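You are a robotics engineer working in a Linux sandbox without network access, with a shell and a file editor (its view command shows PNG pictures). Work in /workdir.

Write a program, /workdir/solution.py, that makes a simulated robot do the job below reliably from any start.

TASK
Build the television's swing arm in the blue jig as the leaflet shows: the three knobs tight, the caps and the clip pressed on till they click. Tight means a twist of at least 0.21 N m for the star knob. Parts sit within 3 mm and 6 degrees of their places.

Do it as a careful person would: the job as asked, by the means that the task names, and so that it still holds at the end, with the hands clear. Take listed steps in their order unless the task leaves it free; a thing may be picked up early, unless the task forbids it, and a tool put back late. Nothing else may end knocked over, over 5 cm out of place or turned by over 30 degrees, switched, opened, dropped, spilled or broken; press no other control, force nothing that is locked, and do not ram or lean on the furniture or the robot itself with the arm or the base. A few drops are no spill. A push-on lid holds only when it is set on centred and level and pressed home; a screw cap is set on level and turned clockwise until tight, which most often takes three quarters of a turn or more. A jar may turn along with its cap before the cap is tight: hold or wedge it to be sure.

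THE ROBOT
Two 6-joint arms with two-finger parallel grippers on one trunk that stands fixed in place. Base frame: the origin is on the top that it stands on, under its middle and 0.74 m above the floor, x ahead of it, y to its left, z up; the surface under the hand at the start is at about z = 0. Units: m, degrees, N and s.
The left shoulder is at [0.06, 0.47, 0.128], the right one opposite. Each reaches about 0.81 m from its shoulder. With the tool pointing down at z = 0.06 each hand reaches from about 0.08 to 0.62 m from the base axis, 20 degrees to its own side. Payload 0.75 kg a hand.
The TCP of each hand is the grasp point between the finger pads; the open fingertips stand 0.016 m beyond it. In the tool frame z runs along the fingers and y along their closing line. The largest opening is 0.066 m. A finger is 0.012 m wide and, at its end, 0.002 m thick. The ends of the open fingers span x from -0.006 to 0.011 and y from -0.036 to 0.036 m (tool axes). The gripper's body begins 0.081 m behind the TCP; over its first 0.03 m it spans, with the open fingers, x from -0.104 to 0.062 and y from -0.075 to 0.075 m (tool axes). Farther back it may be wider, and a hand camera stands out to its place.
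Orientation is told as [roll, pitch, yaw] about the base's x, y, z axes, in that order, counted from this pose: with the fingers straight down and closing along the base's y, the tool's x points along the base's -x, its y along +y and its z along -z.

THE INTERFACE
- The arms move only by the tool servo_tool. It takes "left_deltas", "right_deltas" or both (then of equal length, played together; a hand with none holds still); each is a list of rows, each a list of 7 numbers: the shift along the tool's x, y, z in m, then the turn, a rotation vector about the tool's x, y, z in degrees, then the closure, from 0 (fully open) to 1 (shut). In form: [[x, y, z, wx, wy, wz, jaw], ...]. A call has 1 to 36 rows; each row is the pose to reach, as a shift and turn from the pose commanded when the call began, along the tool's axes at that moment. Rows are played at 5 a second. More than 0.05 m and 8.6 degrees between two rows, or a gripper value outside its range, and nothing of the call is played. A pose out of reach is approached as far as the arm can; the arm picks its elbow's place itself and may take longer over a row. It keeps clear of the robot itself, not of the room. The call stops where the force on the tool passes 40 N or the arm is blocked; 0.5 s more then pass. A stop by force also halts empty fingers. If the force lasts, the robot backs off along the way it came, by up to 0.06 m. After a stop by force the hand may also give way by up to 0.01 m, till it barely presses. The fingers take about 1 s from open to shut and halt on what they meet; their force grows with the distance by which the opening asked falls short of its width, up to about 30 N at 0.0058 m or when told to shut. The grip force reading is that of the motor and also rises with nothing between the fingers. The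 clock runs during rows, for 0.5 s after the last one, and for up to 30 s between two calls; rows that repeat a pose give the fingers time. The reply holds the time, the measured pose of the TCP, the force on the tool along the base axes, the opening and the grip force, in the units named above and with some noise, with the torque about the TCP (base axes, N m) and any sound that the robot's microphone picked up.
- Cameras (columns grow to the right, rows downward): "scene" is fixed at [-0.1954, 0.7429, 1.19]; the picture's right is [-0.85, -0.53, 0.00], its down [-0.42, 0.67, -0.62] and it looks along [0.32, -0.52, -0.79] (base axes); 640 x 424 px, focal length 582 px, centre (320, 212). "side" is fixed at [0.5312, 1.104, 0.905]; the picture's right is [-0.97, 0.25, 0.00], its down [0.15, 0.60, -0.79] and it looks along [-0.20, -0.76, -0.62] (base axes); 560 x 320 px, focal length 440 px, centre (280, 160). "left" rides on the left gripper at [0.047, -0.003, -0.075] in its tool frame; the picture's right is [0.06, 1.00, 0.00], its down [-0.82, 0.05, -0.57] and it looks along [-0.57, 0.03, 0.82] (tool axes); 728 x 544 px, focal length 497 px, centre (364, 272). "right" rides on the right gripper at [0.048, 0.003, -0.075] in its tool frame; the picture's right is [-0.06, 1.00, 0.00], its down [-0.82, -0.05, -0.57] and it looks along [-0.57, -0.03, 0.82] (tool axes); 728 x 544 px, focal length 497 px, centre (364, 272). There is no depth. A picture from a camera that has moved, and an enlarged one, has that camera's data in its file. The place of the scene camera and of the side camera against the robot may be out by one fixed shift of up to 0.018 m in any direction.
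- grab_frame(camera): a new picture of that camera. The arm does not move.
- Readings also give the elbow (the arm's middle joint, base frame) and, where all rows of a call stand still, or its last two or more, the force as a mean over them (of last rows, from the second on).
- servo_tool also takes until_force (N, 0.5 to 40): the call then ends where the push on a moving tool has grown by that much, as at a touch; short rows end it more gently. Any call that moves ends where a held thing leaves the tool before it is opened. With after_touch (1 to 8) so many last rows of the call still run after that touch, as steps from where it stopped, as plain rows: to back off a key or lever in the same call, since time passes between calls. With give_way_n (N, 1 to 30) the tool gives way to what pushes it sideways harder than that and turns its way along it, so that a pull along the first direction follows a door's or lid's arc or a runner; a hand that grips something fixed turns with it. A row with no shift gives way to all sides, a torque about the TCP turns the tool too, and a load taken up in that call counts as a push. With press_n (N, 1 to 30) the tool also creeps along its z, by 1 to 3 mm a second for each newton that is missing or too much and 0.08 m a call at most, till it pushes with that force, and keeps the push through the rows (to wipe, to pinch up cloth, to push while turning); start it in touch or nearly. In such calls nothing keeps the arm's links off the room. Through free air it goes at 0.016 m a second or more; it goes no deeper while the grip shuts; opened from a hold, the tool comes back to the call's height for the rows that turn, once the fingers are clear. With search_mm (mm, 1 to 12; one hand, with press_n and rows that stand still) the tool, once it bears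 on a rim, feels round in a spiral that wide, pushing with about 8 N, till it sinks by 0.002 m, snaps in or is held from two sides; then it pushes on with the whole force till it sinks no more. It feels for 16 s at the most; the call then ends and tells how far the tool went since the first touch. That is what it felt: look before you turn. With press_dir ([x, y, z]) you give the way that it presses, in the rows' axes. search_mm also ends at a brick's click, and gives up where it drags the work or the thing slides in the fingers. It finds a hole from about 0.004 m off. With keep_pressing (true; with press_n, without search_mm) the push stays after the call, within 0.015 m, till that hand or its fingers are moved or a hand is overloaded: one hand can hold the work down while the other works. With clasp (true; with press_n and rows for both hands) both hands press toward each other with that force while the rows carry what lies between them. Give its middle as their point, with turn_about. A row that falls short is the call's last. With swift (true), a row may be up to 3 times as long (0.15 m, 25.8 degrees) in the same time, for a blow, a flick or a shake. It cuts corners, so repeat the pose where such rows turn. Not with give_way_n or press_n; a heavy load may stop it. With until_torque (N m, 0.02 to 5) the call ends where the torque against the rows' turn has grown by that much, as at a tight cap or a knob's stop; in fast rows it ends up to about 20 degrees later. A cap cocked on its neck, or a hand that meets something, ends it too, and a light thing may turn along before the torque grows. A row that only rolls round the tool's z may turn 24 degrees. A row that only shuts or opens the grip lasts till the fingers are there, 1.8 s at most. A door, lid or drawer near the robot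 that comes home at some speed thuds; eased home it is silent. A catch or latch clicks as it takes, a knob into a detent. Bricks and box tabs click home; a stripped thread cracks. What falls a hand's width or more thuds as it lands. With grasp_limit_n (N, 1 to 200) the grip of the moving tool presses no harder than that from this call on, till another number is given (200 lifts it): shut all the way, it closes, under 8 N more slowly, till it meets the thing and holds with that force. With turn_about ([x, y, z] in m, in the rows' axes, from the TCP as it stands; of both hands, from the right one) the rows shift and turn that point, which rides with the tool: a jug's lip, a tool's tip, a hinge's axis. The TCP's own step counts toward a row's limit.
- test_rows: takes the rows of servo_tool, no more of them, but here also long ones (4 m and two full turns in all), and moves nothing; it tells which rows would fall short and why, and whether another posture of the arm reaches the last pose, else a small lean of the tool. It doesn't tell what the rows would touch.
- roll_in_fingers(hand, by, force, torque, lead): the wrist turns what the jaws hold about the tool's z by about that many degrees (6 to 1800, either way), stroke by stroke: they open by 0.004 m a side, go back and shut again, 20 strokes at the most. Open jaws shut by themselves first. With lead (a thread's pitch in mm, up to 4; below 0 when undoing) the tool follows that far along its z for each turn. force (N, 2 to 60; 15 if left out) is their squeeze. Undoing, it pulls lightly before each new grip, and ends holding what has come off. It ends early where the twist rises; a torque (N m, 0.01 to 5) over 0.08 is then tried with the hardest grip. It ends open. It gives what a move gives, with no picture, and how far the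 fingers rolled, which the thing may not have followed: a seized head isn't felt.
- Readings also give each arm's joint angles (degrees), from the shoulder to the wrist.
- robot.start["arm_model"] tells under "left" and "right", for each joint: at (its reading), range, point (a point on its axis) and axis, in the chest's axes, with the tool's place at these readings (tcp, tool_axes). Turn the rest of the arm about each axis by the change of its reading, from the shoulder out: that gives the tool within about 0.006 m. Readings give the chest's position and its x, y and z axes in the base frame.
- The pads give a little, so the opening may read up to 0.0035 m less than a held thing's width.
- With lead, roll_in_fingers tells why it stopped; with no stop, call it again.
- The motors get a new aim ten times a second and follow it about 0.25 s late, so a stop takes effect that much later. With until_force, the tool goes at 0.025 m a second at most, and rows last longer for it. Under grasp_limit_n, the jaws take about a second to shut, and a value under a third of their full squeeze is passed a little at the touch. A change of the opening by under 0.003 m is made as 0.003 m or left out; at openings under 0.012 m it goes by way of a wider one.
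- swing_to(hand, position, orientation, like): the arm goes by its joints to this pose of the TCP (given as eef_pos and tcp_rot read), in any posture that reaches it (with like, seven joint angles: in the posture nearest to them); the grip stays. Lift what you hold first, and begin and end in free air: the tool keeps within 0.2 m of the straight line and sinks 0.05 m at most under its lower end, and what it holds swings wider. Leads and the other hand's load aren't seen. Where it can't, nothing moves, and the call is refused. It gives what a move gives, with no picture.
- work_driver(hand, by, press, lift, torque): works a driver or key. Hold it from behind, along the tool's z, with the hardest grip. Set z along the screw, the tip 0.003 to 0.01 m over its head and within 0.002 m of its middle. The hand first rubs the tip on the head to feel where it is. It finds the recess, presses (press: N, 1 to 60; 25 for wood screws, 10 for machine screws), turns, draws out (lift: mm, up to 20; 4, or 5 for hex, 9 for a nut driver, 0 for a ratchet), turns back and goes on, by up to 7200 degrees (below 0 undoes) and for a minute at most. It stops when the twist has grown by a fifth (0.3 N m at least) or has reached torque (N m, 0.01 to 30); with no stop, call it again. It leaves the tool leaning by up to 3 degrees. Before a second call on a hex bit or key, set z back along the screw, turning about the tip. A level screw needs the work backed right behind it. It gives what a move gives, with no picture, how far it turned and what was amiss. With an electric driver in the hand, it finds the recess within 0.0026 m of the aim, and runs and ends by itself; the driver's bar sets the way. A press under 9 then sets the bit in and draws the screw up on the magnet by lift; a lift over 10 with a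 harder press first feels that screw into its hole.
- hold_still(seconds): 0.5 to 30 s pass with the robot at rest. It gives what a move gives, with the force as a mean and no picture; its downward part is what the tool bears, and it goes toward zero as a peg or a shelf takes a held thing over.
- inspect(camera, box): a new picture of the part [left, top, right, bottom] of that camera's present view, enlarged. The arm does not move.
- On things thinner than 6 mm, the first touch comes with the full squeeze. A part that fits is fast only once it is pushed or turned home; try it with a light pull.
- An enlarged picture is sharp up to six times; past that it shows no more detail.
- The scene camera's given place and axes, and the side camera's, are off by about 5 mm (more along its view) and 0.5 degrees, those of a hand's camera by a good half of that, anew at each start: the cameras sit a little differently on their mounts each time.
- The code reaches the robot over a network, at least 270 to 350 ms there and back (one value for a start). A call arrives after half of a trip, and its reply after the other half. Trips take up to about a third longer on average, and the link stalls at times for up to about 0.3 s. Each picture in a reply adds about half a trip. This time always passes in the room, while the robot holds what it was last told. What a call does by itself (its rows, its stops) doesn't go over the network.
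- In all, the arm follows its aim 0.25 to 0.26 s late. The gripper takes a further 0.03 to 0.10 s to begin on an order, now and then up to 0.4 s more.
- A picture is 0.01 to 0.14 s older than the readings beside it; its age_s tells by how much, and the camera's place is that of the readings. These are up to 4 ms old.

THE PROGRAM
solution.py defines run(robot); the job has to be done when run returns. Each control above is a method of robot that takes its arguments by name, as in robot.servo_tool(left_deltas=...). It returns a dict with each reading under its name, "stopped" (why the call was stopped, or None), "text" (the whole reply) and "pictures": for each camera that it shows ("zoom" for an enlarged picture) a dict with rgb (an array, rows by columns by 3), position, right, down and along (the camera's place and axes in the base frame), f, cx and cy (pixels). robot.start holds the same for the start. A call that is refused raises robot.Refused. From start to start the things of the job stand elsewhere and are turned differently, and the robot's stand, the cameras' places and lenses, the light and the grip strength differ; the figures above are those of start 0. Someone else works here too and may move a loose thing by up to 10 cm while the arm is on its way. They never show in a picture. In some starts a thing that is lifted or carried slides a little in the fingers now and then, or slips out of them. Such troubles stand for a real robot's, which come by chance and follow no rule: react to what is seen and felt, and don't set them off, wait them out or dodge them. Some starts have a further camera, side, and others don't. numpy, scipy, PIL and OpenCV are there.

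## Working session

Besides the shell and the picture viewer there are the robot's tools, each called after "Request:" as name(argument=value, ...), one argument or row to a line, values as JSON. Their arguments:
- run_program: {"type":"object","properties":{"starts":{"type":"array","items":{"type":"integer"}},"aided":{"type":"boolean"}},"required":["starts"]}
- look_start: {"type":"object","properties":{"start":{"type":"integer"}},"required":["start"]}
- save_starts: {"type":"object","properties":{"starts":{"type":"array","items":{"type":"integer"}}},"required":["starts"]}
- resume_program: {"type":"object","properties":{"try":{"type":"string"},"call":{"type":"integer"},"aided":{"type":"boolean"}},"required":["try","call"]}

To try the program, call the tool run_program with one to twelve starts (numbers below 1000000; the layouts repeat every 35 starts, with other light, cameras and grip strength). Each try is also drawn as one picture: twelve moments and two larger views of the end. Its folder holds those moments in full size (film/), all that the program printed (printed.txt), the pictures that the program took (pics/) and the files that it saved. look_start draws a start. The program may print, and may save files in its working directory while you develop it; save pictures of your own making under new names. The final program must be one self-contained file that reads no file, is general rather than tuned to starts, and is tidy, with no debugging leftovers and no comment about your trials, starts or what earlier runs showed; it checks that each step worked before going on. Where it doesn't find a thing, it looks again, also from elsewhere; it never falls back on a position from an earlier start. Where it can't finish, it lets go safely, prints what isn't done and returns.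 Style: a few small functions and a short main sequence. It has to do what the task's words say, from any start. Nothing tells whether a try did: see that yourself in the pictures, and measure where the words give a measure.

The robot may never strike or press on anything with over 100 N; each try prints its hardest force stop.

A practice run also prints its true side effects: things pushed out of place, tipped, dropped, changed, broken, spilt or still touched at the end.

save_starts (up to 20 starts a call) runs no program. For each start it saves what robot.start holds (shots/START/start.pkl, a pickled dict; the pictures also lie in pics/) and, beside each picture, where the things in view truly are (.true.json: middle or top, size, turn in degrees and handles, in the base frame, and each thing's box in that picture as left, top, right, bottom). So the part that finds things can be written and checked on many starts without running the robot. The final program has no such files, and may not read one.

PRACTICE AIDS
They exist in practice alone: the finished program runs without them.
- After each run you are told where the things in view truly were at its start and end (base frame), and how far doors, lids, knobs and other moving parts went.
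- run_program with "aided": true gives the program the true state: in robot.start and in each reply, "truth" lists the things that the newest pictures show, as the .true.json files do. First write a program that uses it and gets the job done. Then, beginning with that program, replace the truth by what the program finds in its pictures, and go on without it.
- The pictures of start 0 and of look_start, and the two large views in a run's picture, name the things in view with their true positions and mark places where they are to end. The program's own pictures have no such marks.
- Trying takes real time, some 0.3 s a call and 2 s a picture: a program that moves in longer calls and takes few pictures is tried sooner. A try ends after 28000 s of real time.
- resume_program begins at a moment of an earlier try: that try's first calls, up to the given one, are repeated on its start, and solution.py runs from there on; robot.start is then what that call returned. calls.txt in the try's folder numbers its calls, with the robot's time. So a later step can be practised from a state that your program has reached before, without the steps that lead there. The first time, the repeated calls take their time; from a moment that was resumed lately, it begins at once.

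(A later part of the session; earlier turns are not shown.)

```bash
cd /workdir; cat src/30_vision.py src/40_hand.py
```

```text
# ---------------------------------------------------------------- pictures

COLOURS = {  # the least and the most hue (degrees, from -60), saturation and brightness against the surroundings
    "blue": ((190, .25, .1), (235, 1, 2)), "green": ((85, .25, .08), (165, 1, 2)),
    "yellow": ((41, .35, .3), (68, 1, 2)), "brown": ((17, .3, .1), (48, 1, 2)),
    "red": ((-20, .33, .15), (14, 1, 2)), "dark": ((-60, 0, 0), (300, .35, .66)), "grey": ((-60, 0, 0), (300, .24, 9)),
}


class View:
    """A picture with the pose of its camera."""

    def __init__(self, picture):
        self.rgb, self.f = picture["rgb"], picture["f"]
        self.centre = np.array([picture["cx"], picture["cy"]]) - .5
        self.pose = shift(*picture["position"])
        axes = np.c_[picture["right"], picture["down"], picture["along"]]
        self.pose[:3, :3] = Rotation.from_matrix(axes).as_matrix()
        self.screens = []

    @functools.lru_cache(5)
    def tone(self):
        return np.log(cv2.GaussianBlur(self.rgb.astype(np.float32), (0, 0), .8) + 30)

    @functools.lru_cache(4)
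    def ridges(self):
        """Padded half-size maps of the edges that run in each of eight directions."""
        small = cv2.resize(self.tone(), None, fx=.5, fy=.5, interpolation=cv2.INTER_AREA)
        dx, dy = (cv2.Scharr(small, -1, *order) / 32 for order in ((1, 0), (0, 1)))
        total = (dx ** 2 + dy ** 2).sum(2)
        shares = [((dx * c + dy * s) ** 2).sum(2) / (total + 1e-9) for c, s, _ in circle(16)[:8].tolist()]
        return [np.pad(share ** 3 * total / (total + .07 ** 2), 120) for share in shares]

    @functools.lru_cache(26)
    def mask(self, colour):
        """The pixels of that colour, or those near an edge."""
        if colour == "edge":
            edges = cv2.morphologyEx(self.tone(), cv2.MORPH_GRADIENT, np.ones((3, 3))).max(2)
            return cv2.dilate(edges, np.ones((5, 5))) > .09
        shades = cv2.cvtColor(cv2.blur(self.rgb, (3, 3)) / self.hand.cast.astype(np.float32), cv2.COLOR_RGB2HSV)
        shades[..., 0] = (shades[..., 0] + 60) % 360 - 60
        shades[..., 2] /= ndimage.grey_closing(shades[..., 2], 201) + 1
        return cv2.inRange(shades, *COLOURS[colour]) > 0

    def project(self, points):
        local = carry(inv(self.pose), points)
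        return self.centre + self.f * local[..., :2] / np.maximum(local[..., 2:], 1e-4)

    def ground(self, pixels, height=0.):
        """Where the rays through the pixels meet a level plane."""
        flat = (np.asarray(pixels) - self.centre) / self.f
        rays = flat @ self.pose[:3, :2].T + self.pose[:3, 2]
        return self.pose[:3, 3] + rays * (height - self.pose[2, 3]) / np.minimum(rays[..., 2:], -1e-3)

    def frames(self, points, margin=3):
        pixels = self.project(points)
        return ((pixels > margin) & (pixels < np.array(self.rgb.shape[1::-1]) - 1 - margin)).all(-1)

    def shows(self, points):
        """Which points lie in the picture, and not behind one of the known things that screen it."""
        seen, eye = self.frames(points), self.pose[:3, 3]
        if self.screens and seen.any():
            aheads = np.array([thing.middle for thing in self.screens]) - eye
            nearest = (aheads ** 2).sum(1) - ((unit(points[seen] - eye) @ aheads.T) ** 2).max(0)
            for thing, miss in zip(self.screens, nearest):
                if miss < thing.shape.radius ** 2:
                    seen[seen] = ~thing.hides(eye, points[seen])
        return seen

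    def lines(self, shape, pose):
        """The shape's lines that show in the picture, in its own frame."""
        eye = carry(inv(pose), self.pose[:3, 3])
        points, tangents = shape.outline(eye)
        seen = self.shows(carry(pose, points))
        seen[seen] = ~shape.hides(eye, points[seen])
        return points[seen], tangents[seen]

    def trace(self, lines, pose):
        """The lines' pixels and the directions across them."""
        points, tangents = lines
        pixels = self.project(carry(pose, points))
        ahead = unit(self.project(carry(pose, points + 1e-4 * tangents)) - pixels)
        return pixels, ahead[:, ::-1] * (1, -1)

    def contrast(self, pixels, normals, reach):
        """The edge strength across each line, from -reach to reach pixels."""
        spots = pixels[:, None] + np.arange(-reach - 1, reach + 2)[:, None] * normals[:, None]
        ahead = (normals[:, ::-1] * (1, -1))[:, None]
        tones = sum(cv2.remap(self.tone(), (spots + k * ahead).astype(np.float32), None, cv2.INTER_LINEAR,
                              borderMode=cv2.BORDER_REPLICATE) for k in (-1.5, 0, 1.5))
        return norm(tones[:, 2:] - tones[:, :-2], axis=2) / 6

    def nearest_edges(self, pixels, normals, spread):
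        """For each line the offset to the likeliest edge, and a weight for it."""
        reach = int(2.5 * spread) + 2
        profile = self.contrast(pixels, normals, reach)
        before, peak, after = profile[:, :-2], profile[:, 1:-1], profile[:, 2:]
        offsets = np.arange(1 - reach, reach) + (before - after) / (2 * np.minimum(before + after - 2 * peak, -1e-6))
        strength = peak ** 2 / (peak ** 2 + .035 ** 2) * (.8 + .2 * np.minimum(peak / .2, 1))
        weights = strength * np.exp(-.5 * (offsets / spread) ** 2) * ((peak >= before) & (peak > after))
        best = np.arange(len(pixels)), weights.argmax(1)
        return np.clip(offsets[best], -reach, reach), weights[best]

    def best_slide(self, pixels, normals, reach):
        """The shift in pixels that lays the lines on edges best, and how well it does so."""
        reach, ridges = min(int(reach / 2), 119), self.ridges()
        kinds = (np.arctan2(normals[:, 1], normals[:, 0]) % np.pi / np.pi * 8).astype(int) % 8
        every = len(pixels) // 250 + 1
        corners = np.round((pixels[::every] - .5) / 2).astype(int) + 120 - reach
        score = sum(ridges[k][v:v + 2 * reach + 1, u:u + 2 * reach + 1]
                    for k, (u, v) in zip(kinds[::every], corners)) / len(corners)
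        _, best, _, spot = cv2.minMaxLoc(score)
        return 2. * (np.array(spot) - reach), best


def slide(view, shape, pose, reach):
    """The pose moved level, by up to about reach, to where the shape's lines meet edges best; with a score."""
    lines = view.lines(shape, pose)
    if len(lines[0]) < 8:
        return pose, 0.
    middle = carry(pose, lines[0].mean(0))
    step, score = view.best_slide(*view.trace(lines, pose), reach * view.f / norm(middle - view.pose[:3, 3]))
    return shift(*(view.ground(view.project(middle) + step, middle[2]) - middle)) @ pose, score


def fit(views, shape, guess, slack, spread=4., pivot=None, jolt=0.):
    """Lays the shape's lines on the edges that are within about spread pixels. The slack tells how far the guess
    may be off, as three shifts (mm) and turns (degrees) about the pivot. Gives the pose and the share of lines met."""
    pivot = shift(*carry(guess, shape.middle)) if pivot is None else pivot
    shape, pose = Shape().join(shape, inv(pivot) @ guess), pivot @ nudged(np.eye(4), jolt * UNITS * slack)
    scale = np.array(slack) * ([MM] * 3 + [np.pi / 180] * 3)
    for round_, spread in enumerate([*np.geomspace(spread, 1, int(3 * np.log(spread)) + 2), 1]):
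        if round_ % 3 == 0:
            sights = [(view, view.lines(shape, pose)) for view in views]
            sights = [sight for sight in sights if len(sight[1][0]) >= 8]
        if not sights:
            return guess, 0.
        terms = [edge_terms(view, lines, pose, spread) for view, lines in sights]
        slopes, offsets, weights = (np.concatenate(column) for column in zip(*terms))
        slopes = slopes * scale
        strayed = gap(np.eye(4), inv(pivot) @ pose) / UNITS / slack
        trust = weights * min(1., 150 / len(weights)) / spread
        step = np.linalg.solve(slopes.T * trust @ slopes + np.eye(6), slopes.T * trust @ offsets - strayed) * scale
        pose = pose @ shift(*step[:3]) @ turn(*np.degrees(step[3:]))
    return pose @ inv(pivot) @ guess, weights.mean()


def best_fit(views, shape, guess, slack, pivot=None):
    """The best of many fits that begin all over the slack, and then near the best of those."""
    pivot = shift(*carry(guess, shape.middle)) if pivot is None else pivot
    jolts = np.r_[np.zeros((1, 6)), np.random.default_rng(0).normal(size=(15, 6))]
    best = max((fit(views, shape, guess, slack, 9, pivot, jolt) for jolt in jolts), key=second)
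    near = gap(np.eye(4), inv(pivot) @ best[0] @ inv(guess) @ pivot) / UNITS / slack
    return max(best, *(fit(views, shape, guess, slack, 4, pivot, near - .3 * jolt) for jolt in jolts[:10]), key=second)


def met_all_round(view, shape, pose):
    """The share of the shape's lines that meet edges, marked down if it is only those of some directions."""
    pixels, normals = view.trace(view.lines(shape, pose), pose)
    if len(pixels) < 8:
        return 0.
    met, across = view.nearest_edges(pixels, normals, 1.)[1], (normals @ circle(16)[:8, :2].T) ** 4
    return min(met.mean(), 1.8 * (met @ across / (across.sum(0) + 2)).min())


def edge_terms(view, lines, pose, spread):
    """How each line moves with the pose, how far it lies from its edge, and that edge's weight."""
    pixels, normals = view.trace(lines, pose)
    relative = inv(view.pose) @ pose
    local = carry(relative, lines[0])
    pull = np.c_[normals, -(normals * local[:, :2]).sum(1) / local[:, 2]] * view.f / local[:, 2:] @ relative[:3, :3]
    return np.c_[pull, np.cross(lines[0], pull)], *view.nearest_edges(pixels, normals, spread)


# ---------------------------------------------------------------- the arms

DOWN = turn(y=180)
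TIP, PAD = at(4, 0, 15.5), at(2.5, 0, 10.5)
OPEN, HIGH = .066, .26
UPPER_ARM, FOREARM, WRIST = (.05955, .3), .3, .1997
JOINT_RANGE = np.array([[-140, -75, 22, -165, 12, -170], [140, 66, 160, 165, 122, 170]])
TRAIL = np.array([[.17, 1.5, .35, .2, .7, .15], [-.17, .1, -.55, -.2, .1, -.15]])  # turning back, turning on
JOINT_STEP = np.array([5., 3.5, 5., 8., 8., 8.])


def forward(joints):
    """The tool's pose from the shoulder."""
    waist, shoulder, elbow, roll, bend, twist = joints
    return (turn(z=waist) @ turn(y=shoulder) @ shift(UPPER_ARM[0], 0, UPPER_ARM[1]) @ turn(y=elbow - 90)
            @ shift(FOREARM) @ turn(x=roll) @ turn(y=bend) @ turn(x=twist) @ shift(WRIST) @ turn(y=90))


def inverse(pose):
    """The joint angles for a tool pose from the shoulder; out of reach, the elbow comes out straight."""
    wrist = pose[:3, 3] - WRIST * pose[:3, 2]
    upper, crank, span = np.hypot(*UPPER_ARM), np.arctan2(*UPPER_ARM), norm(wrist)
    spread = np.arccos(np.clip([(upper ** 2 + span ** 2 - FOREARM ** 2) / (2 * upper * span),
                                (upper ** 2 + FOREARM ** 2 - span ** 2) / (2 * upper * FOREARM)], -1, 1))
    waist, shoulder, elbow = np.degrees([np.arctan2(wrist[1], wrist[0]),
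                                         np.arctan2(norm(wrist[:2]), wrist[2]) - spread[0] - crank,
                                         np.pi - spread[1] + crank])
    rest = turn(y=90 - shoulder - elbow) @ turn(z=-waist) @ pose
    return np.r_[waist, shoulder, elbow, np.degrees([np.arctan2(rest[1, 2], -rest[2, 2]),
                                                     np.arccos(np.clip(rest[0, 2], -1, 1)),
                                                     np.arctan2(rest[0, 1], -rest[0, 0])])]


class Hand:
    """One arm. Poses are true ones: the readings put right by the arm's flaws."""

    def __init__(self, robot, side):
        self.robot, self.side = robot, side
        self.shoulder = np.add(robot.start["chest position"], robot.start["arm_model"][side]["point"][1])
        self.flaws, self.cast = np.zeros(12), np.ones(3)
        self.home = shift(.3, self.shoulder[1] * .95, HIGH) @ DOWN
        self.part = self.held = self.gripped = None
        self.opening, self.sounds = OPEN, ""
        self.note(robot.start)
        self.aim = self.joints - (0, 0, 0, 0, .4, 0)
        self.first_view = View(robot.grab_frame(camera=side)["pictures"][side])
        self.eye = self.mount = inv(shift(*self.shoulder) @ forward(self.joints)) @ self.first_view.pose

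    def note(self, reply):
        pose = shift(*(reply[self.side + "_eef_pos"] - self.shoulder))
        pose[:3, :3] = Rotation.from_euler("xyz", reply[self.side + "_tcp_rot"], degrees=True).as_matrix()
        self.joints, self.width = inverse(pose @ DOWN), reply[self.side + "_width"]
        self.force = np.array(reply[self.side + "_ft_force"])  #D
        self.twist = reply[self.side + "_moment"][2]
        self.sounds += reply["text"].partition("heard:")[2].partition("\n")[0]
        return reply

    def pose_at(self, joints):
        return shift(*(self.shoulder + self.flaws[6:9] * MM)) @ forward(joints + self.flaws[:6])

    def joints_for(self, pose):
        return inverse(shift(*-(self.shoulder + self.flaws[6:9] * MM)) @ pose) - self.flaws[:6]

    @property
    def pose(self):
        return self.pose_at(self.joints)

    @property
    def away(self):
        return norm(gap(self.pose, self.home)[:3]) > .05

    def oddness(self):
        """The flaws, and the error that they leave at rest, in units of what is usual."""
        rest = inverse(shift(.3, 0, .08) @ DOWN)
        error = (forward(rest + self.flaws[:6]) - forward(rest))[:3, 3] / MM + self.flaws[6:9]
        return np.r_[self.flaws[:6] / (.7, .7, .7, 3, 3, 3), error / 4, self.flaws[9:] / .4]

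    def leeway(self, pose):
        """The degrees left to the nearest joint limit at this pose; below zero it is out of reach."""
        joints = self.joints_for(pose)
        return min((joints - JOINT_RANGE[0]).min(), (JOINT_RANGE[1] - joints).min())

    def nearest(self, pose):
        """What comes of the pose when the joints keep to their ranges."""
        return self.pose_at(np.clip(self.joints_for(pose), *JOINT_RANGE))

    def raised(self, pose, height):
        """The joint angles that lift the pose to the height, drawn in and tipped as far as their ranges ask."""
        inward, start = unit((self.shoulder - pose[:3, 3]) * (1, 1, 0)), self.joints_for(pose)
        least, most = np.minimum(JOINT_RANGE[0], start), np.maximum(JOINT_RANGE[1], start)
        ways = (self.joints_for(shift(*(UP * max(height - pose[2, 3], 0) + inward * pull)) @ pose) for pull in np.arange(0, .2, .003))
        return np.clip(next((joints for joints in ways if joints[2] >= least[2]), start), least, most)

    def ascent(self, pose, height):
        """The joint angles of the way from the pose up to the height."""
        return [self.raised(pose, level) for level in (*np.arange(pose[2, 3], height - .005, .015), height)]

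    def rise(self, depth):
        return self.follow(self.ascent(self.pose, self.pose[2, 3] + depth), .5)

    def look(self):
        view = View(self.robot.grab_frame(camera=self.side)["pictures"][self.side])
        view.joints = self.joints = inverse(shift(*-self.shoulder) @ view.pose @ inv(self.mount))
        view.hand, view.fingers = self, finger_shape(self.width, .8)
        return self.placed(view)

    def preview(self, pose):
        """A view that tells what would be in sight with the hand at this pose."""
        view = copy.copy(self.first_view)
        view.joints, view.fingers = self.joints_for(pose), finger_shape(self.width, 3)
        return self.placed(view)

    def placed(self, view):
        """Gives a picture of this hand the camera pose that is now believed in."""
        tool = self.pose_at(view.joints)
        view.pose, view.screens = tool @ turn(*self.flaws[9:]) @ self.eye, [Thing("fingers", tool, view.fingers)]
        return view

    def play(self, aims, **options):
        """One call of servo_tool through these joint angles."""
        back = inv(forward(self.aim))
        rows = [[*gap(np.eye(4), back @ forward(aim)).tolist(), float(1 - self.opening / OPEN)] for aim in aims]
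        try:
            reply = self.note(self.robot.servo_tool(**{self.side + "_deltas": rows}, **options))
        except self.robot.Refused as refusal:
            raise Trouble(f"a move was refused ({refusal})") from refusal
        self.aim = self.joints if reply["stopped"] else aims[-1]
        if self.part:
            self.part.move_to(self.pose @ self.held)
            if "left the tool" in reply["text"] or self.width < self.gripped - .006:
                thing, self.part = self.part, None
                raise Lost(thing)
        return reply

    def line(self, start, goal):
        count = int(max(abs(gap(start, goal)) / ([.015] * 3 + [5] * 3))) + 1
        return [self.joints_for(nudged(start, gap(start, goal) * k / count)) for k in range(1, count + 1)]

    def rows_along(self, route, pace, trail):
        """Aims that lead through the route's joint angles, easing in and out, and ahead of the joints' friction."""
        route = np.array([self.joints, *route])
        leads = [self.aim - self.joints]
        for step in np.diff(route, axis=0):
            share = np.minimum(abs(step) / .3, 1)
            leads.append(leads[-1] * (1 - share) - share * np.where(step > 0, trail[1], trail[0]))
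        aims = route + leads
        poses = [forward(aim) for aim in aims]
        steps = np.array([gap(a, b) for a, b in zip(poses, poses[1:])])
        cost = np.c_[abs(np.diff(aims, axis=0)) / JOINT_STEP, norm(steps[:, :3], axis=1) / .042,
                     norm(steps[:, 3:], axis=1) / 7.8].max(1) + 1e-6
        ease = np.arange(int(cost.sum() / pace + min(2.9, 1 + cost.sum() / pace))) + 1
        speeds = np.minimum(np.minimum(ease, ease[::-1]), 2.5)
        marks = np.cumsum(speeds) / speeds.sum() * cost.sum()
        return np.array([np.interp(marks, np.r_[0, np.cumsum(cost)], column) for column in aims.T]).T, leads[-1]

    def follow(self, route, pace=1., free=True, tries=3):
        """Goes through the route; tells whether no stop came. A free move also shows where the aim truly lies."""
        trail = TRAIL.copy()
        trail[0, 1] += np.interp(norm(forward(route[-1])[:2, 3]), (.47, .55), (0, .3))
        aims, lead = self.rows_along(route, pace, trail)
        for row in range(0, len(aims), 21):
            stop = self.play(aims[row:row + 21])["stopped"]
            if stop:  # A stretched arm's friction can pass for a push.
                rest = route[np.argmin(norm(route - self.joints, axis=1)):]
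                return tries > 1 and "force" in stop and self.joints[2] < 55 and self.follow(rest, pace * .7, free, tries - 1)
        if free:
            trailing = np.isclose(-lead, trail, atol=.02).any(0) & (pace < .3)
            self.aim = np.where(trailing, self.joints + lead, np.clip(self.aim, *(self.joints - trail)))
        return True

    def swing(self, goal):
        """Goes to the pose by the joints."""
        if not any(self.follow(np.linspace(self.joints, self.joints_for(goal), 13)[1:], pace) for pace in (1, .5, .3)):
            raise Trouble(f"the {self.side} arm is held up")

    def glide(self, goal, free=True):
        """Goes straight and slowly to the pose."""
        if self.leeway(goal) < -4:
            raise Trouble(f"the {self.side} hand does not reach")
        return self.follow(self.line(self.pose, goal), .2, free)

    def nod(self, depth):
        """The turn of the shoulder that sinks the hand by the depth. It moves in jerks, so it does best alone."""
        return np.eye(6)[1] * np.degrees(depth / norm(self.pose[:2, 3] - self.shoulder[:2]))

    def dip(self, height):
        """Sinks to the height, if it is above it; tells whether no stop came."""
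        return all(self.pose[2, 3] < height + MM or self.follow([self.joints + self.nod(self.pose[2, 3] - height)], .2)
                   for _ in range(3))

    def descend(self, goal, heights, allowed=1.5 * MM):
        """Comes down to the pose in stages, each of which makes up for the last one's miss; tells whether it got there."""
        top = shift(z=-heights[-1]) @ self.pose_at(self.joints_for(goal) - self.nod(heights[-1]))
        if not all(self.glide(shift(z=height) @ top) for height in heights):
            return False
        LOG('  stage', g6(top, self.pose))  #D
        for growth in (1, 1.5):
            miss = gap(top, self.pose)
            if norm(miss[:2]) > allowed * growth and miss[2] > 2 * MM:
                self.glide(shift(*.3 * miss[:2], min(miss[2], heights[-1])) @ top)
                LOG('  again', g6(top, self.pose))  #D
        return norm(gap(top, self.pose)[:2]) < allowed + 4 * MM and self.dip(goal[2, 3])

    def wiggle(self, depth):
        """Sinks by the depth while the wrist makes small circles."""
        shares = np.linspace(0, 1, 31)[1:, None]
        aims = self.aim + shares * self.nod(depth)
        aims[:, 3:5] += np.tile(circle(5)[:, :2], (6, 1)) * np.degrees(.0028 / WRIST) * np.minimum(.4 + .7 * shares, 7 - 7 * shares)
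        self.play(aims)

    def lower(self, depth, force):
        """Goes straight down by the depth, or until it bears with about that force."""
        aims = [inverse(shift(z=-down) @ forward(self.aim)) for down in np.linspace(0, depth, int(abs(depth) / .004) + 2)]
        self.play(aims[1:], until_force=force)

    def press(self, force, seconds=2., **options):
        """Pushes straight down. A last small step ends in a stop, which takes the push off."""
        direction = -forward(self.aim)[2, :3]
        reply = self.play([self.aim] * int(5 * seconds), press_n=force, press_dir=direction.tolist(), **options)
        LOG('  pressed', self.pose[:3, 3] * 1000, self.force, reply.get(self.side + '_mean force'))  #D
        for _ in range(4):
            if not reply["stopped"]:
                reply = self.play([inverse(shift(z=-.003) @ forward(self.aim))], until_force=.5)
                LOG('  eased', self.pose[:3, 3] * 1000, self.force)  #D

    def roll(self, angle, step=20., **options):
        """Turns the hand clockwise about its own axis. Gives the reply."""
        return self.play(np.linspace(self.aim, self.aim + (0, 0, 0, 0, 0, angle), int(abs(angle) / step) + 2)[1:], **options)

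    def set_jaws(self, opening, **options):
        self.opening = min(max(opening, 0.), OPEN)
        self.play([self.aim], **options)
        return self.width
```

```bash
cd /workdir; cat src/60_cell.py src/70_handle.py
```

```text
# ---------------------------------------------------------------- moving among the things

@functools.lru_cache(16)
def gripper_points(opening):
    """Points on the hand, in the tool's frame, and the room that each of them needs."""
    fingers = [(x, side * (opening / 2 / MM + y), 15.5 - up) for side in (1, -1) for up in (*range(0, 60, 5), 66, 74, 82)
               for x in np.linspace(-2 - .37 * up, 9 + (.2 if up < 42 else .3) * up, 3 - up % 2) for y in (0, 1.6 + .45 * up)]
    body = [np.mgrid[-36:30:4j, -75:75:7j, -120:-81:3j], np.mgrid[35:62:2j, -24:24:3j, -110:-72:3j],
            np.mgrid[-108:-50:4j, -35:35:4j, -135:-92:3j], np.mgrid[-40:40:3j, -40:40:3j, -220:-150:3j]]
    points = np.concatenate([fingers] + [box.reshape(3, -1).T for box in body]) * MM
    return points, np.interp(TIP[2, 3] - points[:, 2], (0, .008, .02, .07, .25), (0, .0005, .0035, .0045, .015))


class Cell:
    """The two hands and all that is known of the things about them."""

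    def __init__(self, robot):
        self.hands = [Hand(robot, side) for side in ("left", "right")]
        self.things = self.furniture = robot_parts(self.hands)
        self.built, self.mishaps, self.surveys = [], [], 0

    def get_bearings(self):
        """Finds the cameras' places, the arms' flaws, the jig and all the things."""
        views = []
        while not self.built:
            try:
                views += self.survey()
                for hand in self.hands:
                    find_eye(hand, [view for view in views if view.hand is hand])
                jig = find_jig(self.hands, [view.hand.placed(view) for view in views])
                self.furniture = find_furniture(self.hands, views, jig)
                self.built = [self.furniture.pop(0)]
            except Trouble:
                if self.surveys > 3:
                    raise
        self.take_stock(views)
        SURVEYED(self, views)  #D

    def survey(self):
        """Pictures of the whole bench, each time from other angles."""
        views, self.surveys = [], self.surveys + 1
        self.park(*self.hands)
        for hand in self.hands:
            hand.opening = OPEN
            views += survey(hand, (-35, 0, 20, -20, 35)[self.surveys % 5])
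            hand.swing(hand.home)
        self.built and KEEP(self, views)  #D
        return views

    def views_of(self, spot):
        """Pictures of a spot on the bench from up to three sides."""
        hand = min(self.hands, key=lambda hand: norm(spot - hand.shoulder))
        points, needs = gripper_points(OPEN)
        goals = [shift(*spot[:2], .21) @ turn(z=yaw) @ shift(-back) @ DOWN for yaw in range(0, 360, 15) for back in (.13, .24)]
        goals = [goal for goal in goals if hand.leeway(goal) > 2 and norm(goal[:2, 3] - hand.shoulder[:2]) > .2
                 and self.room(carry(goal, points), needs) > .02 and abs(hand.joints_for(goal)[5]) < 130]
        goals.sort(key=lambda goal: hand.joints_for(goal)[5])
        views, hand.opening = [], OPEN
        for third in filter(len, np.array_split(goals, 3)):
            self.travel(hand, min(third, key=lambda goal: round(norm(goal[:3, 3] - spot), 2)))
            views.append(hand.look())
        KEEP(self, views)  #D
        return views

    def take_stock(self, views):
        self.things = find_things(views, self.furniture + self.built)

    def find_again(self, thing):
        """Looks for a lost thing where it was last, and then all over; tells whether it has turned up.
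        A washer may have gone with its board."""
        self.things = self.others(thing)
        count, views = len(self.loose(thing.name)), self.views_of(thing.middle)
        found = find_all(views, thing.name, self.things, 1, CLEAR - .07)
        if found and not any(board.touches(thing) for board in self.loose("board")):
            self.things += found
        else:
            self.take_stock(views + self.survey())
        return len(self.loose(thing.name)) > count

    @property
    def leniency(self):
        """How much of the room that a hand needs it may do without: more, the less has worked so far."""
        return .0025 * min(1 + len(self.mishaps), 6)

    def heard(self, *words):
        return sum(hand.sounds.count(word) for hand in self.hands for word in words)

    def loose(self, name):
        return [thing for thing in self.others(*self.built) if thing.name == name]

    def others(self, *things):
        return [thing for thing in self.things if thing not in things]

    def room(self, points, needs, *ignored):
        """How far the points stay from the things, beyond what they need."""
        things, needs = self.others(*ignored), np.broadcast_to(needs, len(points))
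        near = cdist([thing.middle for thing in things], points) < needs + [[thing.shape.radius + .03] for thing in things]
        return min([(things[k].distance(points[near[k]]) - needs[near[k]]).min() for k in np.flatnonzero(near.any(1))] + [.03])

    def clearance(self, hand, pose):
        """The room that the hand and its load have at this pose."""
        points, needs = gripper_points(round(hand.width, 3))
        if hand.part:
            load = carry(hand.held, hand.part.shape.edges[::5, :3])
            points, needs = np.r_[points, load], np.r_[needs, 0 * load[:, 0]]
        return min(self.room(carry(pose, points), needs, hand.part), carry(pose, points)[:, 2].min())

    def route(self, hand, goal, height):
        """The joint angles of a way up to the height, across and down to the goal, with the room that it leaves."""
        up, down = (hand.ascent(pose, height) for pose in (hand.pose, goal))
        across = np.linspace(up[-1], down[-1], 25)
        room = min(self.clearance(hand, hand.pose_at(joints)) for joints in across)
        return [*up, *across[1:], *down[::-1], hand.joints_for(goal)], room

    def travel(self, hand, goal):
        """Takes the hand to the pose over whatever lies between, with the other hand out of the way."""
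        if goal is not hand.home:
            self.park(*(other for other in self.hands if other is not hand))
        for height in np.arange(.085, HIGH + .001, .025):
            route, room = self.route(hand, goal, height)
            if room > .018:
                break
        if room < 0 and goal is not hand.home and hand.away:
            self.park(hand)
            self.travel(hand, goal)
        elif not hand.follow(route, .8):
            raise Trouble(f"the {hand.side} arm is held up")

    def park(self, *hands):
        for hand in hands:
            if hand.away:
                self.travel(hand, hand.home)

    def look(self, hand, *wanted):
        """A picture in which all but the wanted things count as screens."""
        return screened(hand.look(), self.others(*wanted))


# ---------------------------------------------------------------- choosing grips

GRIPS = {  # where the pads go (mm), their turns about z, the width there, and the most lean when it is built in
    "nylon washer": ((0, 0, 4.2), (0,), 32, 11), "steel washer": ((0, 0, 4.2), (0,), 30, 11),
    "bush": ((0, 0, 13), (0,), 17.5, 31), "knob": ((0, 0, 9.5), (0,), 30, 1),
    "long arm": ((76, 0, 9), (0, 180), 23.5, 31), "short arm": ((60, 0, 9), (0, 180), 23.5, 31),
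    "swivel head": ((0, 0, 9), (0, 180), 33.8, 31), "plate": ((-1, 0, 3), (0, 180), 56, 81),
    "cap": ((0, 0, 8), (0,), 14.5, 31), "clip": ((0, 0, -3), (0, 180), 30.8, 31),
}
HOVER, TO_TAKE, TO_LEAVE, PINCH = .04, .016, .008, .042
Hold = collections.namedtuple("Hold", "worth pose")
Step = collections.namedtuple("Step", "worth thing hand grip start end final")


@functools.lru_cache(None)
def grips(name):
    """The poses of the tool in the part's frame."""
    spot, yaws, *_ = GRIPS[name]
    pad = at(z=PAD[2, 3] / MM) if name == "knob" else PAD
    tools = [at(*spot, yaw) @ turn(y=lean) @ DOWN @ inv(pad) for yaw in yaws for lean in range(-180, 180, 5)]
    points, needs = gripper_points(OPEN)
    return np.array([tool for tool in tools if (SHAPES[name].distance(carry(tool, points)) > needs * .6).all()])


def opening_for(name, spare):
    opening = GRIPS[name][2] * MM + spare
    return opening if opening < OPEN - .004 else OPEN


def lean_of(tools):
    return np.degrees(np.arccos(np.clip(-tools[..., 2, 2], -1, 1)))


def worth_of(cell, hand, tool, opening, thing, rise=HOVER):
    """How well the hand stands at this pose, from zero down, or None if it cannot come and go there."""
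    ways = [tool, shift(z=rise) @ tool, tool @ shift(z=-min(rise, HOVER))]
    points, needs = gripper_points(opening)
    if hand.leeway(tool) < 0 or (carry(tool, points)[:, 2] - needs).min() < -.004:
        return None
    leeway = min(map(hand.leeway, ways))
    room = cell.room(np.concatenate([carry(way, points) for way in ways]), np.tile(needs, 3), thing)
    worth = min(leeway / 12, 1) + min(room / .004, 1) - 2 - (lean_of(tool) / 40) ** 2 - .2 * (hand.joints_for(tool)[5] / 150) ** 2
    mishaps = sum(norm(tool[:3, 3] - pose[:3, 3]) < .07 and norm(tool[:3, :3] - pose[:3, :3]) < .3 for pose in cell.mishaps)
    return worth - .6 * mishaps if leeway > 0 and room > -cell.leniency else None


def best_tool(cell, hand, thing, tools, opening):
    """The best Hold among the tool poses, each of which comes with a worth of its own; None if none will do."""
    worths = [(worth_of(cell, hand, tool, opening, thing), own, tool) for tool, own in tools]
    return max((Hold(worth + own, tool) for worth, own, tool in worths if worth is not None), key=first, default=None)


def holds(cell, thing, pose, period, most_lean=66, rise=HOVER, spare=TO_TAKE):
    """The best Hold for each hand and grip that can take the thing at this pose and raise it."""
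    found = {}
    for yaw in range(0, 360, period or 20):
        turned = pose @ turn(z=yaw)
        tools = turned @ grips(thing.name)
        for k, hand in itertools.product(np.flatnonzero((lean_of(tools) < most_lean) & (abs(tools[:, 2, 1]) < .4)), cell.hands):
            worth = worth_of(cell, hand, tools[k], opening_for(thing.name, spare), thing, rise)
            if worth is not None and worth - 3 * abs(tools[k, 2, 1]) > found.get((hand, k), (-np.inf,))[0]:
                found[hand, k] = Hold(worth - 3 * abs(tools[k, 2, 1]), turned)
    return found


def rest_poses(cell, thing):
    """Poses in which the thing could be laid down for a new grip: between the arms, and where it is."""
    spots = sorted(np.mgrid[.11:.5:.02, -.24:.25:.03, 0:1].reshape(3, -1).T,
                   key=lambda spot: max(norm(spot - hand.shoulder) for hand in cell.hands))
    poses, used = [], []
    for spot in [thing.middle * (1, 1, 0), *spots]:
        if len(used) < 4 and all(norm(spot - other) > .05 for other in used) and cell.room(spot[None], .012, thing) > .025:
            ways = [shift(*spot) @ turn(z=yaw) @ lying(thing.name, tilt) for tilt in KINDS[thing.name].tilts[:1 + (thing.shape.radius < .03)]
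                    for yaw in range(0, 360 if sum(tilt) % 180 else KINDS[thing.name].period or 1, 30)]
            ways = [pose for pose in ways if cell.room(carry(pose, thing.shape.edges[::4, :3]), 0, thing) > .012]
            poses, used = poses + ways, used + [spot] * bool(ways)
    return poses


def next_step(cell, things, goal, rise):
    """The first step of the best way to get one of the things to the goal, if need be by laying it down between."""
    name, period = things[0].name, KINDS[things[0].name].period
    starts = [(thing, holds(cell, thing, thing.pose, period)) for thing in things]
    ahead = final = holds(cell, things[0], goal, {"knob": 0, "cap": 180}.get(name, period), GRIPS[name][3], rise, TO_LEAVE)
    if name == "plate":  # Its sheet must not hide the studs from the camera. It can be tipped up in the fingers.
        final = {(hand, k): hold for (hand, k), hold in final.items() if grips(name)[k, 1, 1] < 0}
        ahead = final = {(hand, k + 2): Hold(hold.worth - 1, hold.pose) for (hand, k), hold in final.items()} | final

    def best(starts):
        steps = [Step(hold.worth + ahead[way].worth, thing, way[0], grips(name)[way[1]], hold.pose, ahead[way].pose,
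                      ahead[way] is final.get(way)) for thing, start in starts for way, hold in start.items() if way in ahead]
        return max(steps, key=first, default=None)

    step = best(starts)
    if things[0] not in cell.built and (step is None or step.worth < -1.3):
        start = max(starts, key=lambda start: max([hold.worth for hold in start[1].values()], default=-np.inf))
        rests = [holds(cell, start[0], pose, period) for pose in rest_poses(cell, start[0])]
        ahead = dict(final)
        for rest in rests * 3:
            onward = max([hold.worth + ahead[way].worth for way, hold in rest.items() if way in ahead], default=-99) - 1
            ahead.update({way: Hold(hold.worth + onward, hold.pose) for way, hold in rest.items()
                          if hold.worth + onward > ahead.get(way, (-50,))[0]})
        step = max(filter(None, [step, best([start])]), key=first, default=None)
    if step is None:
        raise Trouble(f"no hand can bring the {name} to its place")
    LOG('step', name, step.hand.side, round(step.worth, 2), 'final' * step.final, step.start[:3, 3], lean_of(step.start @ step.grip), step.end[:3, 3], lean_of(step.end @ step.grip), step.hand.joints_for(step.end @ step.grip))  #D
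    return step


# ---------------------------------------------------------------- taking and leaving

def sight(cell, hand, thing, pose, grip):
    """Takes the hand to just behind the grip and looks whether, and exactly how, the thing lies there."""
    hand.opening = OPEN
    cell.travel(hand, pose @ grip @ shift(z=-HOVER))
    view = cell.look(hand, thing)
    seen, _ = max((slide(view, thing.shape, spun(thing.shape, pose, yaw), .012) for yaw in (0, -3, 3)), key=second)
    seen, _ = best_fit([view], thing.shape, seen, (2, 2, 2, .5, .5, 4))
    SHOW('take', view, [(thing.shape, seen)], _, met_all_round(view, thing.shape, seen), g6(pose, seen))  #D
    if met_all_round(view, thing.shape, seen) < .45:
        raise Lost(thing)
    thing.move_to(seen)


def seize(hand, thing, grip):
    """Comes down on the thing and grips it."""
    tool, floor = thing.pose @ grip, min(0, carry(thing.pose, thing.shape.points)[:, 2].min()) - MM
    tool = shift(z=max(0, floor - carry(tool, gripper_points(0)[0])[:, 2].min())) @ tool
    hand.opening = opening_for(thing.name, TO_TAKE)
    if not hand.descend(tool, (.02, .005), 2 * MM) or norm(gap(tool, hand.pose)[:3]) > .0065:
        LOG('missed', g6(tool, hand.pose))  #D
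        raise Trouble(f"the {hand.side} hand does not get at the {thing.name}")
    hand.gripped = hand.set_jaws(0)
    LOG('width', hand.width, g6(tool, hand.pose))  #D
    if not -.005 < hand.width - opening_for(thing.name, 0) < .004:
        hand.set_jaws(hand.width + TO_TAKE)
        raise Lost(thing)
    hand.part, hand.held = thing, inv(hand.pose) @ thing.pose
    hand.held = shift(y=-carry(hand.held, np.array(GRIPS[thing.name][0]) * MM)[1]) @ hand.held


def take(cell, step):
    sight(cell, step.hand, step.thing, step.start, step.grip)
    seize(step.hand, step.thing, step.grip)
    step.hand.rise(HOVER)


def sight_held(hand, view):
    """Measures how the part sits in the fingers, in which it may have slid. Tells whether it shows there."""
    guess, fits = hand.pose @ hand.held, []
    for give in (1, 2.5, 5):
        if all(score < .5 for _, score in fits):
            pose, score = best_fit([view], hand.part.shape, guess, (2 * give, .4, 2 * give, 1, 5 * give, 2), hand.pose @ PAD)
            fits.append((pose, score - .02 * (give - 1)))
    pose, score = max(fits, key=second)
    SHOW('held', view, [(hand.part.shape, pose)], score, g6(hand.held, inv(hand.pose) @ pose))  #D
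    TRUE(hand.part.name, pose[:3, 3])  #D
    if score > .3:
        hand.held = inv(hand.pose) @ pose
        hand.part.move_to(pose)
    return score > .3


def leave(hand, thing):
    """Opens the fingers a little and rises."""
    hand.part = None
    thing.move_to(hand.pose @ hand.held)
    hand.set_jaws(opening_for(thing.name, TO_LEAVE))
    hand.rise(HOVER)


def lay_down(cell, hand, end):
    thing = hand.part
    cell.travel(hand, shift(z=HOVER) @ end @ inv(hand.held))
    sight_held(hand, cell.look(hand, thing))
    hand.descend(shift(z=-MM) @ end @ inv(hand.held), (.02, .006), 3 * MM)
    LOG('laid', g6(end, hand.pose @ hand.held))  #D
    leave(hand, thing)
    thing.move_to(end)


def let_go(cell, hand):
    """Lays down what the hand holds: as it usually lies if the hand can do that, and else as it hangs."""
    thing, rests = hand.part, rest_poses(cell, hand.part)
    ends = [(pose @ turn(z=yaw), 0) for pose in rests for yaw in range(0, 360, KINDS[thing.name].period or 20)]
    ends += [(shift(*carry(pose, thing.shape.middle)[:2]) @ turn(z=yaw) @ lying(thing.name, rotation_of(thing.pose)), -3)
             for pose in rests[::3] for yaw in range(0, 360, 45)]
    hold = best_tool(cell, hand, thing, [(end @ inv(hand.held), own) for end, own in ends], opening_for(thing.name, TO_LEAVE))
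    LOG('let go', thing.name, hold and hold.worth)  #D
    if hold:
        lay_down(cell, hand, hold.pose @ hand.held)
    else:
        cell.travel(hand, shift(z=-.1) @ hand.home)
        hand.lower(.14, 10)
        leave(hand, thing)


def plan_turn_over(cell, plate):
    """The best hand, grip and tool poses to pinch the plate by an edge and to set it down aslant, tab up."""
    rests = [(pose, max([hold.worth for hold in holds(cell, plate, pose, 360).values()], default=-99))
             for pose in rest_poses(cell, plate)]
    plans = []
    for hand, (angle, half), side in itertools.product(cell.hands, ((0, 48), (180, 48), (90, 57), (-90, 57)), (90, -90)):
        hinge = SHEET_MIDDLE @ turn(x=angle) @ at(z=-half)
        pinches = {skew: hinge @ at(0, 0, 2 * half - 11) @ turn(y=skew) @ turn(z=side) @ DOWN @ inv(PAD) for skew in range(0, 51, 10)}
        starts = [(plate.pose @ pinch, -(skew / 25) ** 2) for skew, pinch in pinches.items()]
        ends = [(shift(z=.002) @ pose @ hinge @ turn(y=-slant) @ inv(hinge) @ pinches[0], worth - slant / 10)
                for pose, worth in rests for slant in (28, 36, 48)]
        start = best_tool(cell, hand, plate, starts, PINCH)
        end = start and best_tool(cell, hand, plate, ends, OPEN)
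        if end:
            plans.append((start.worth + end.worth, hand, pinches[0], start.pose, end.pose))
    if not plans:
        raise Trouble("no hand can turn the plate over")
    LOG('turn over', [(round(p[0], 1), p[1].side, round(lean_of(p[3])), round(lean_of(p[4]))) for p in plans])  #D
    return max(plans, key=first)[1:]


def turn_over(cell, plate):
    """Turns a plate over that lies on its tab."""
    hand, grip, start, end = plan_turn_over(cell, plate)
    hand.opening = PINCH
    cell.travel(hand, start @ shift(z=-HOVER))
    SHOW('pinch', cell.look(hand, plate), [(plate.shape, plate.pose)], hand.joints)  #D
    for back in (.02, 0):
        hand.glide(start @ shift(z=-back))
    LOG('pinch', g6(start, hand.pose), hand.force)  #D
    if hand.set_jaws(0) < MM:
        hand.set_jaws(PINCH)
        raise Lost(plate)
    LOG('width', hand.width, g6(start, hand.pose), hand.force)  #D
    hand.part, hand.held, hand.gripped = plate, inv(grip), 0
    hand.follow(hand.ascent(hand.pose, .13), .2)
    SHOW('pinched', cell.look(hand, plate), [(plate.shape, plate.pose)], hand.width)  #D
    cell.travel(hand, shift(z=HOVER) @ end)
    hand.descend(end, (.02, .006), 4 * MM)
    SHOW('slant', cell.look(hand, plate), [(plate.shape, plate.pose)], hand.width, hand.force)  #D
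    hand.part = None
    hand.set_jaws(OPEN)
    hand.glide(hand.pose @ shift(z=-HOVER))
    cell.find_again(plate)
```

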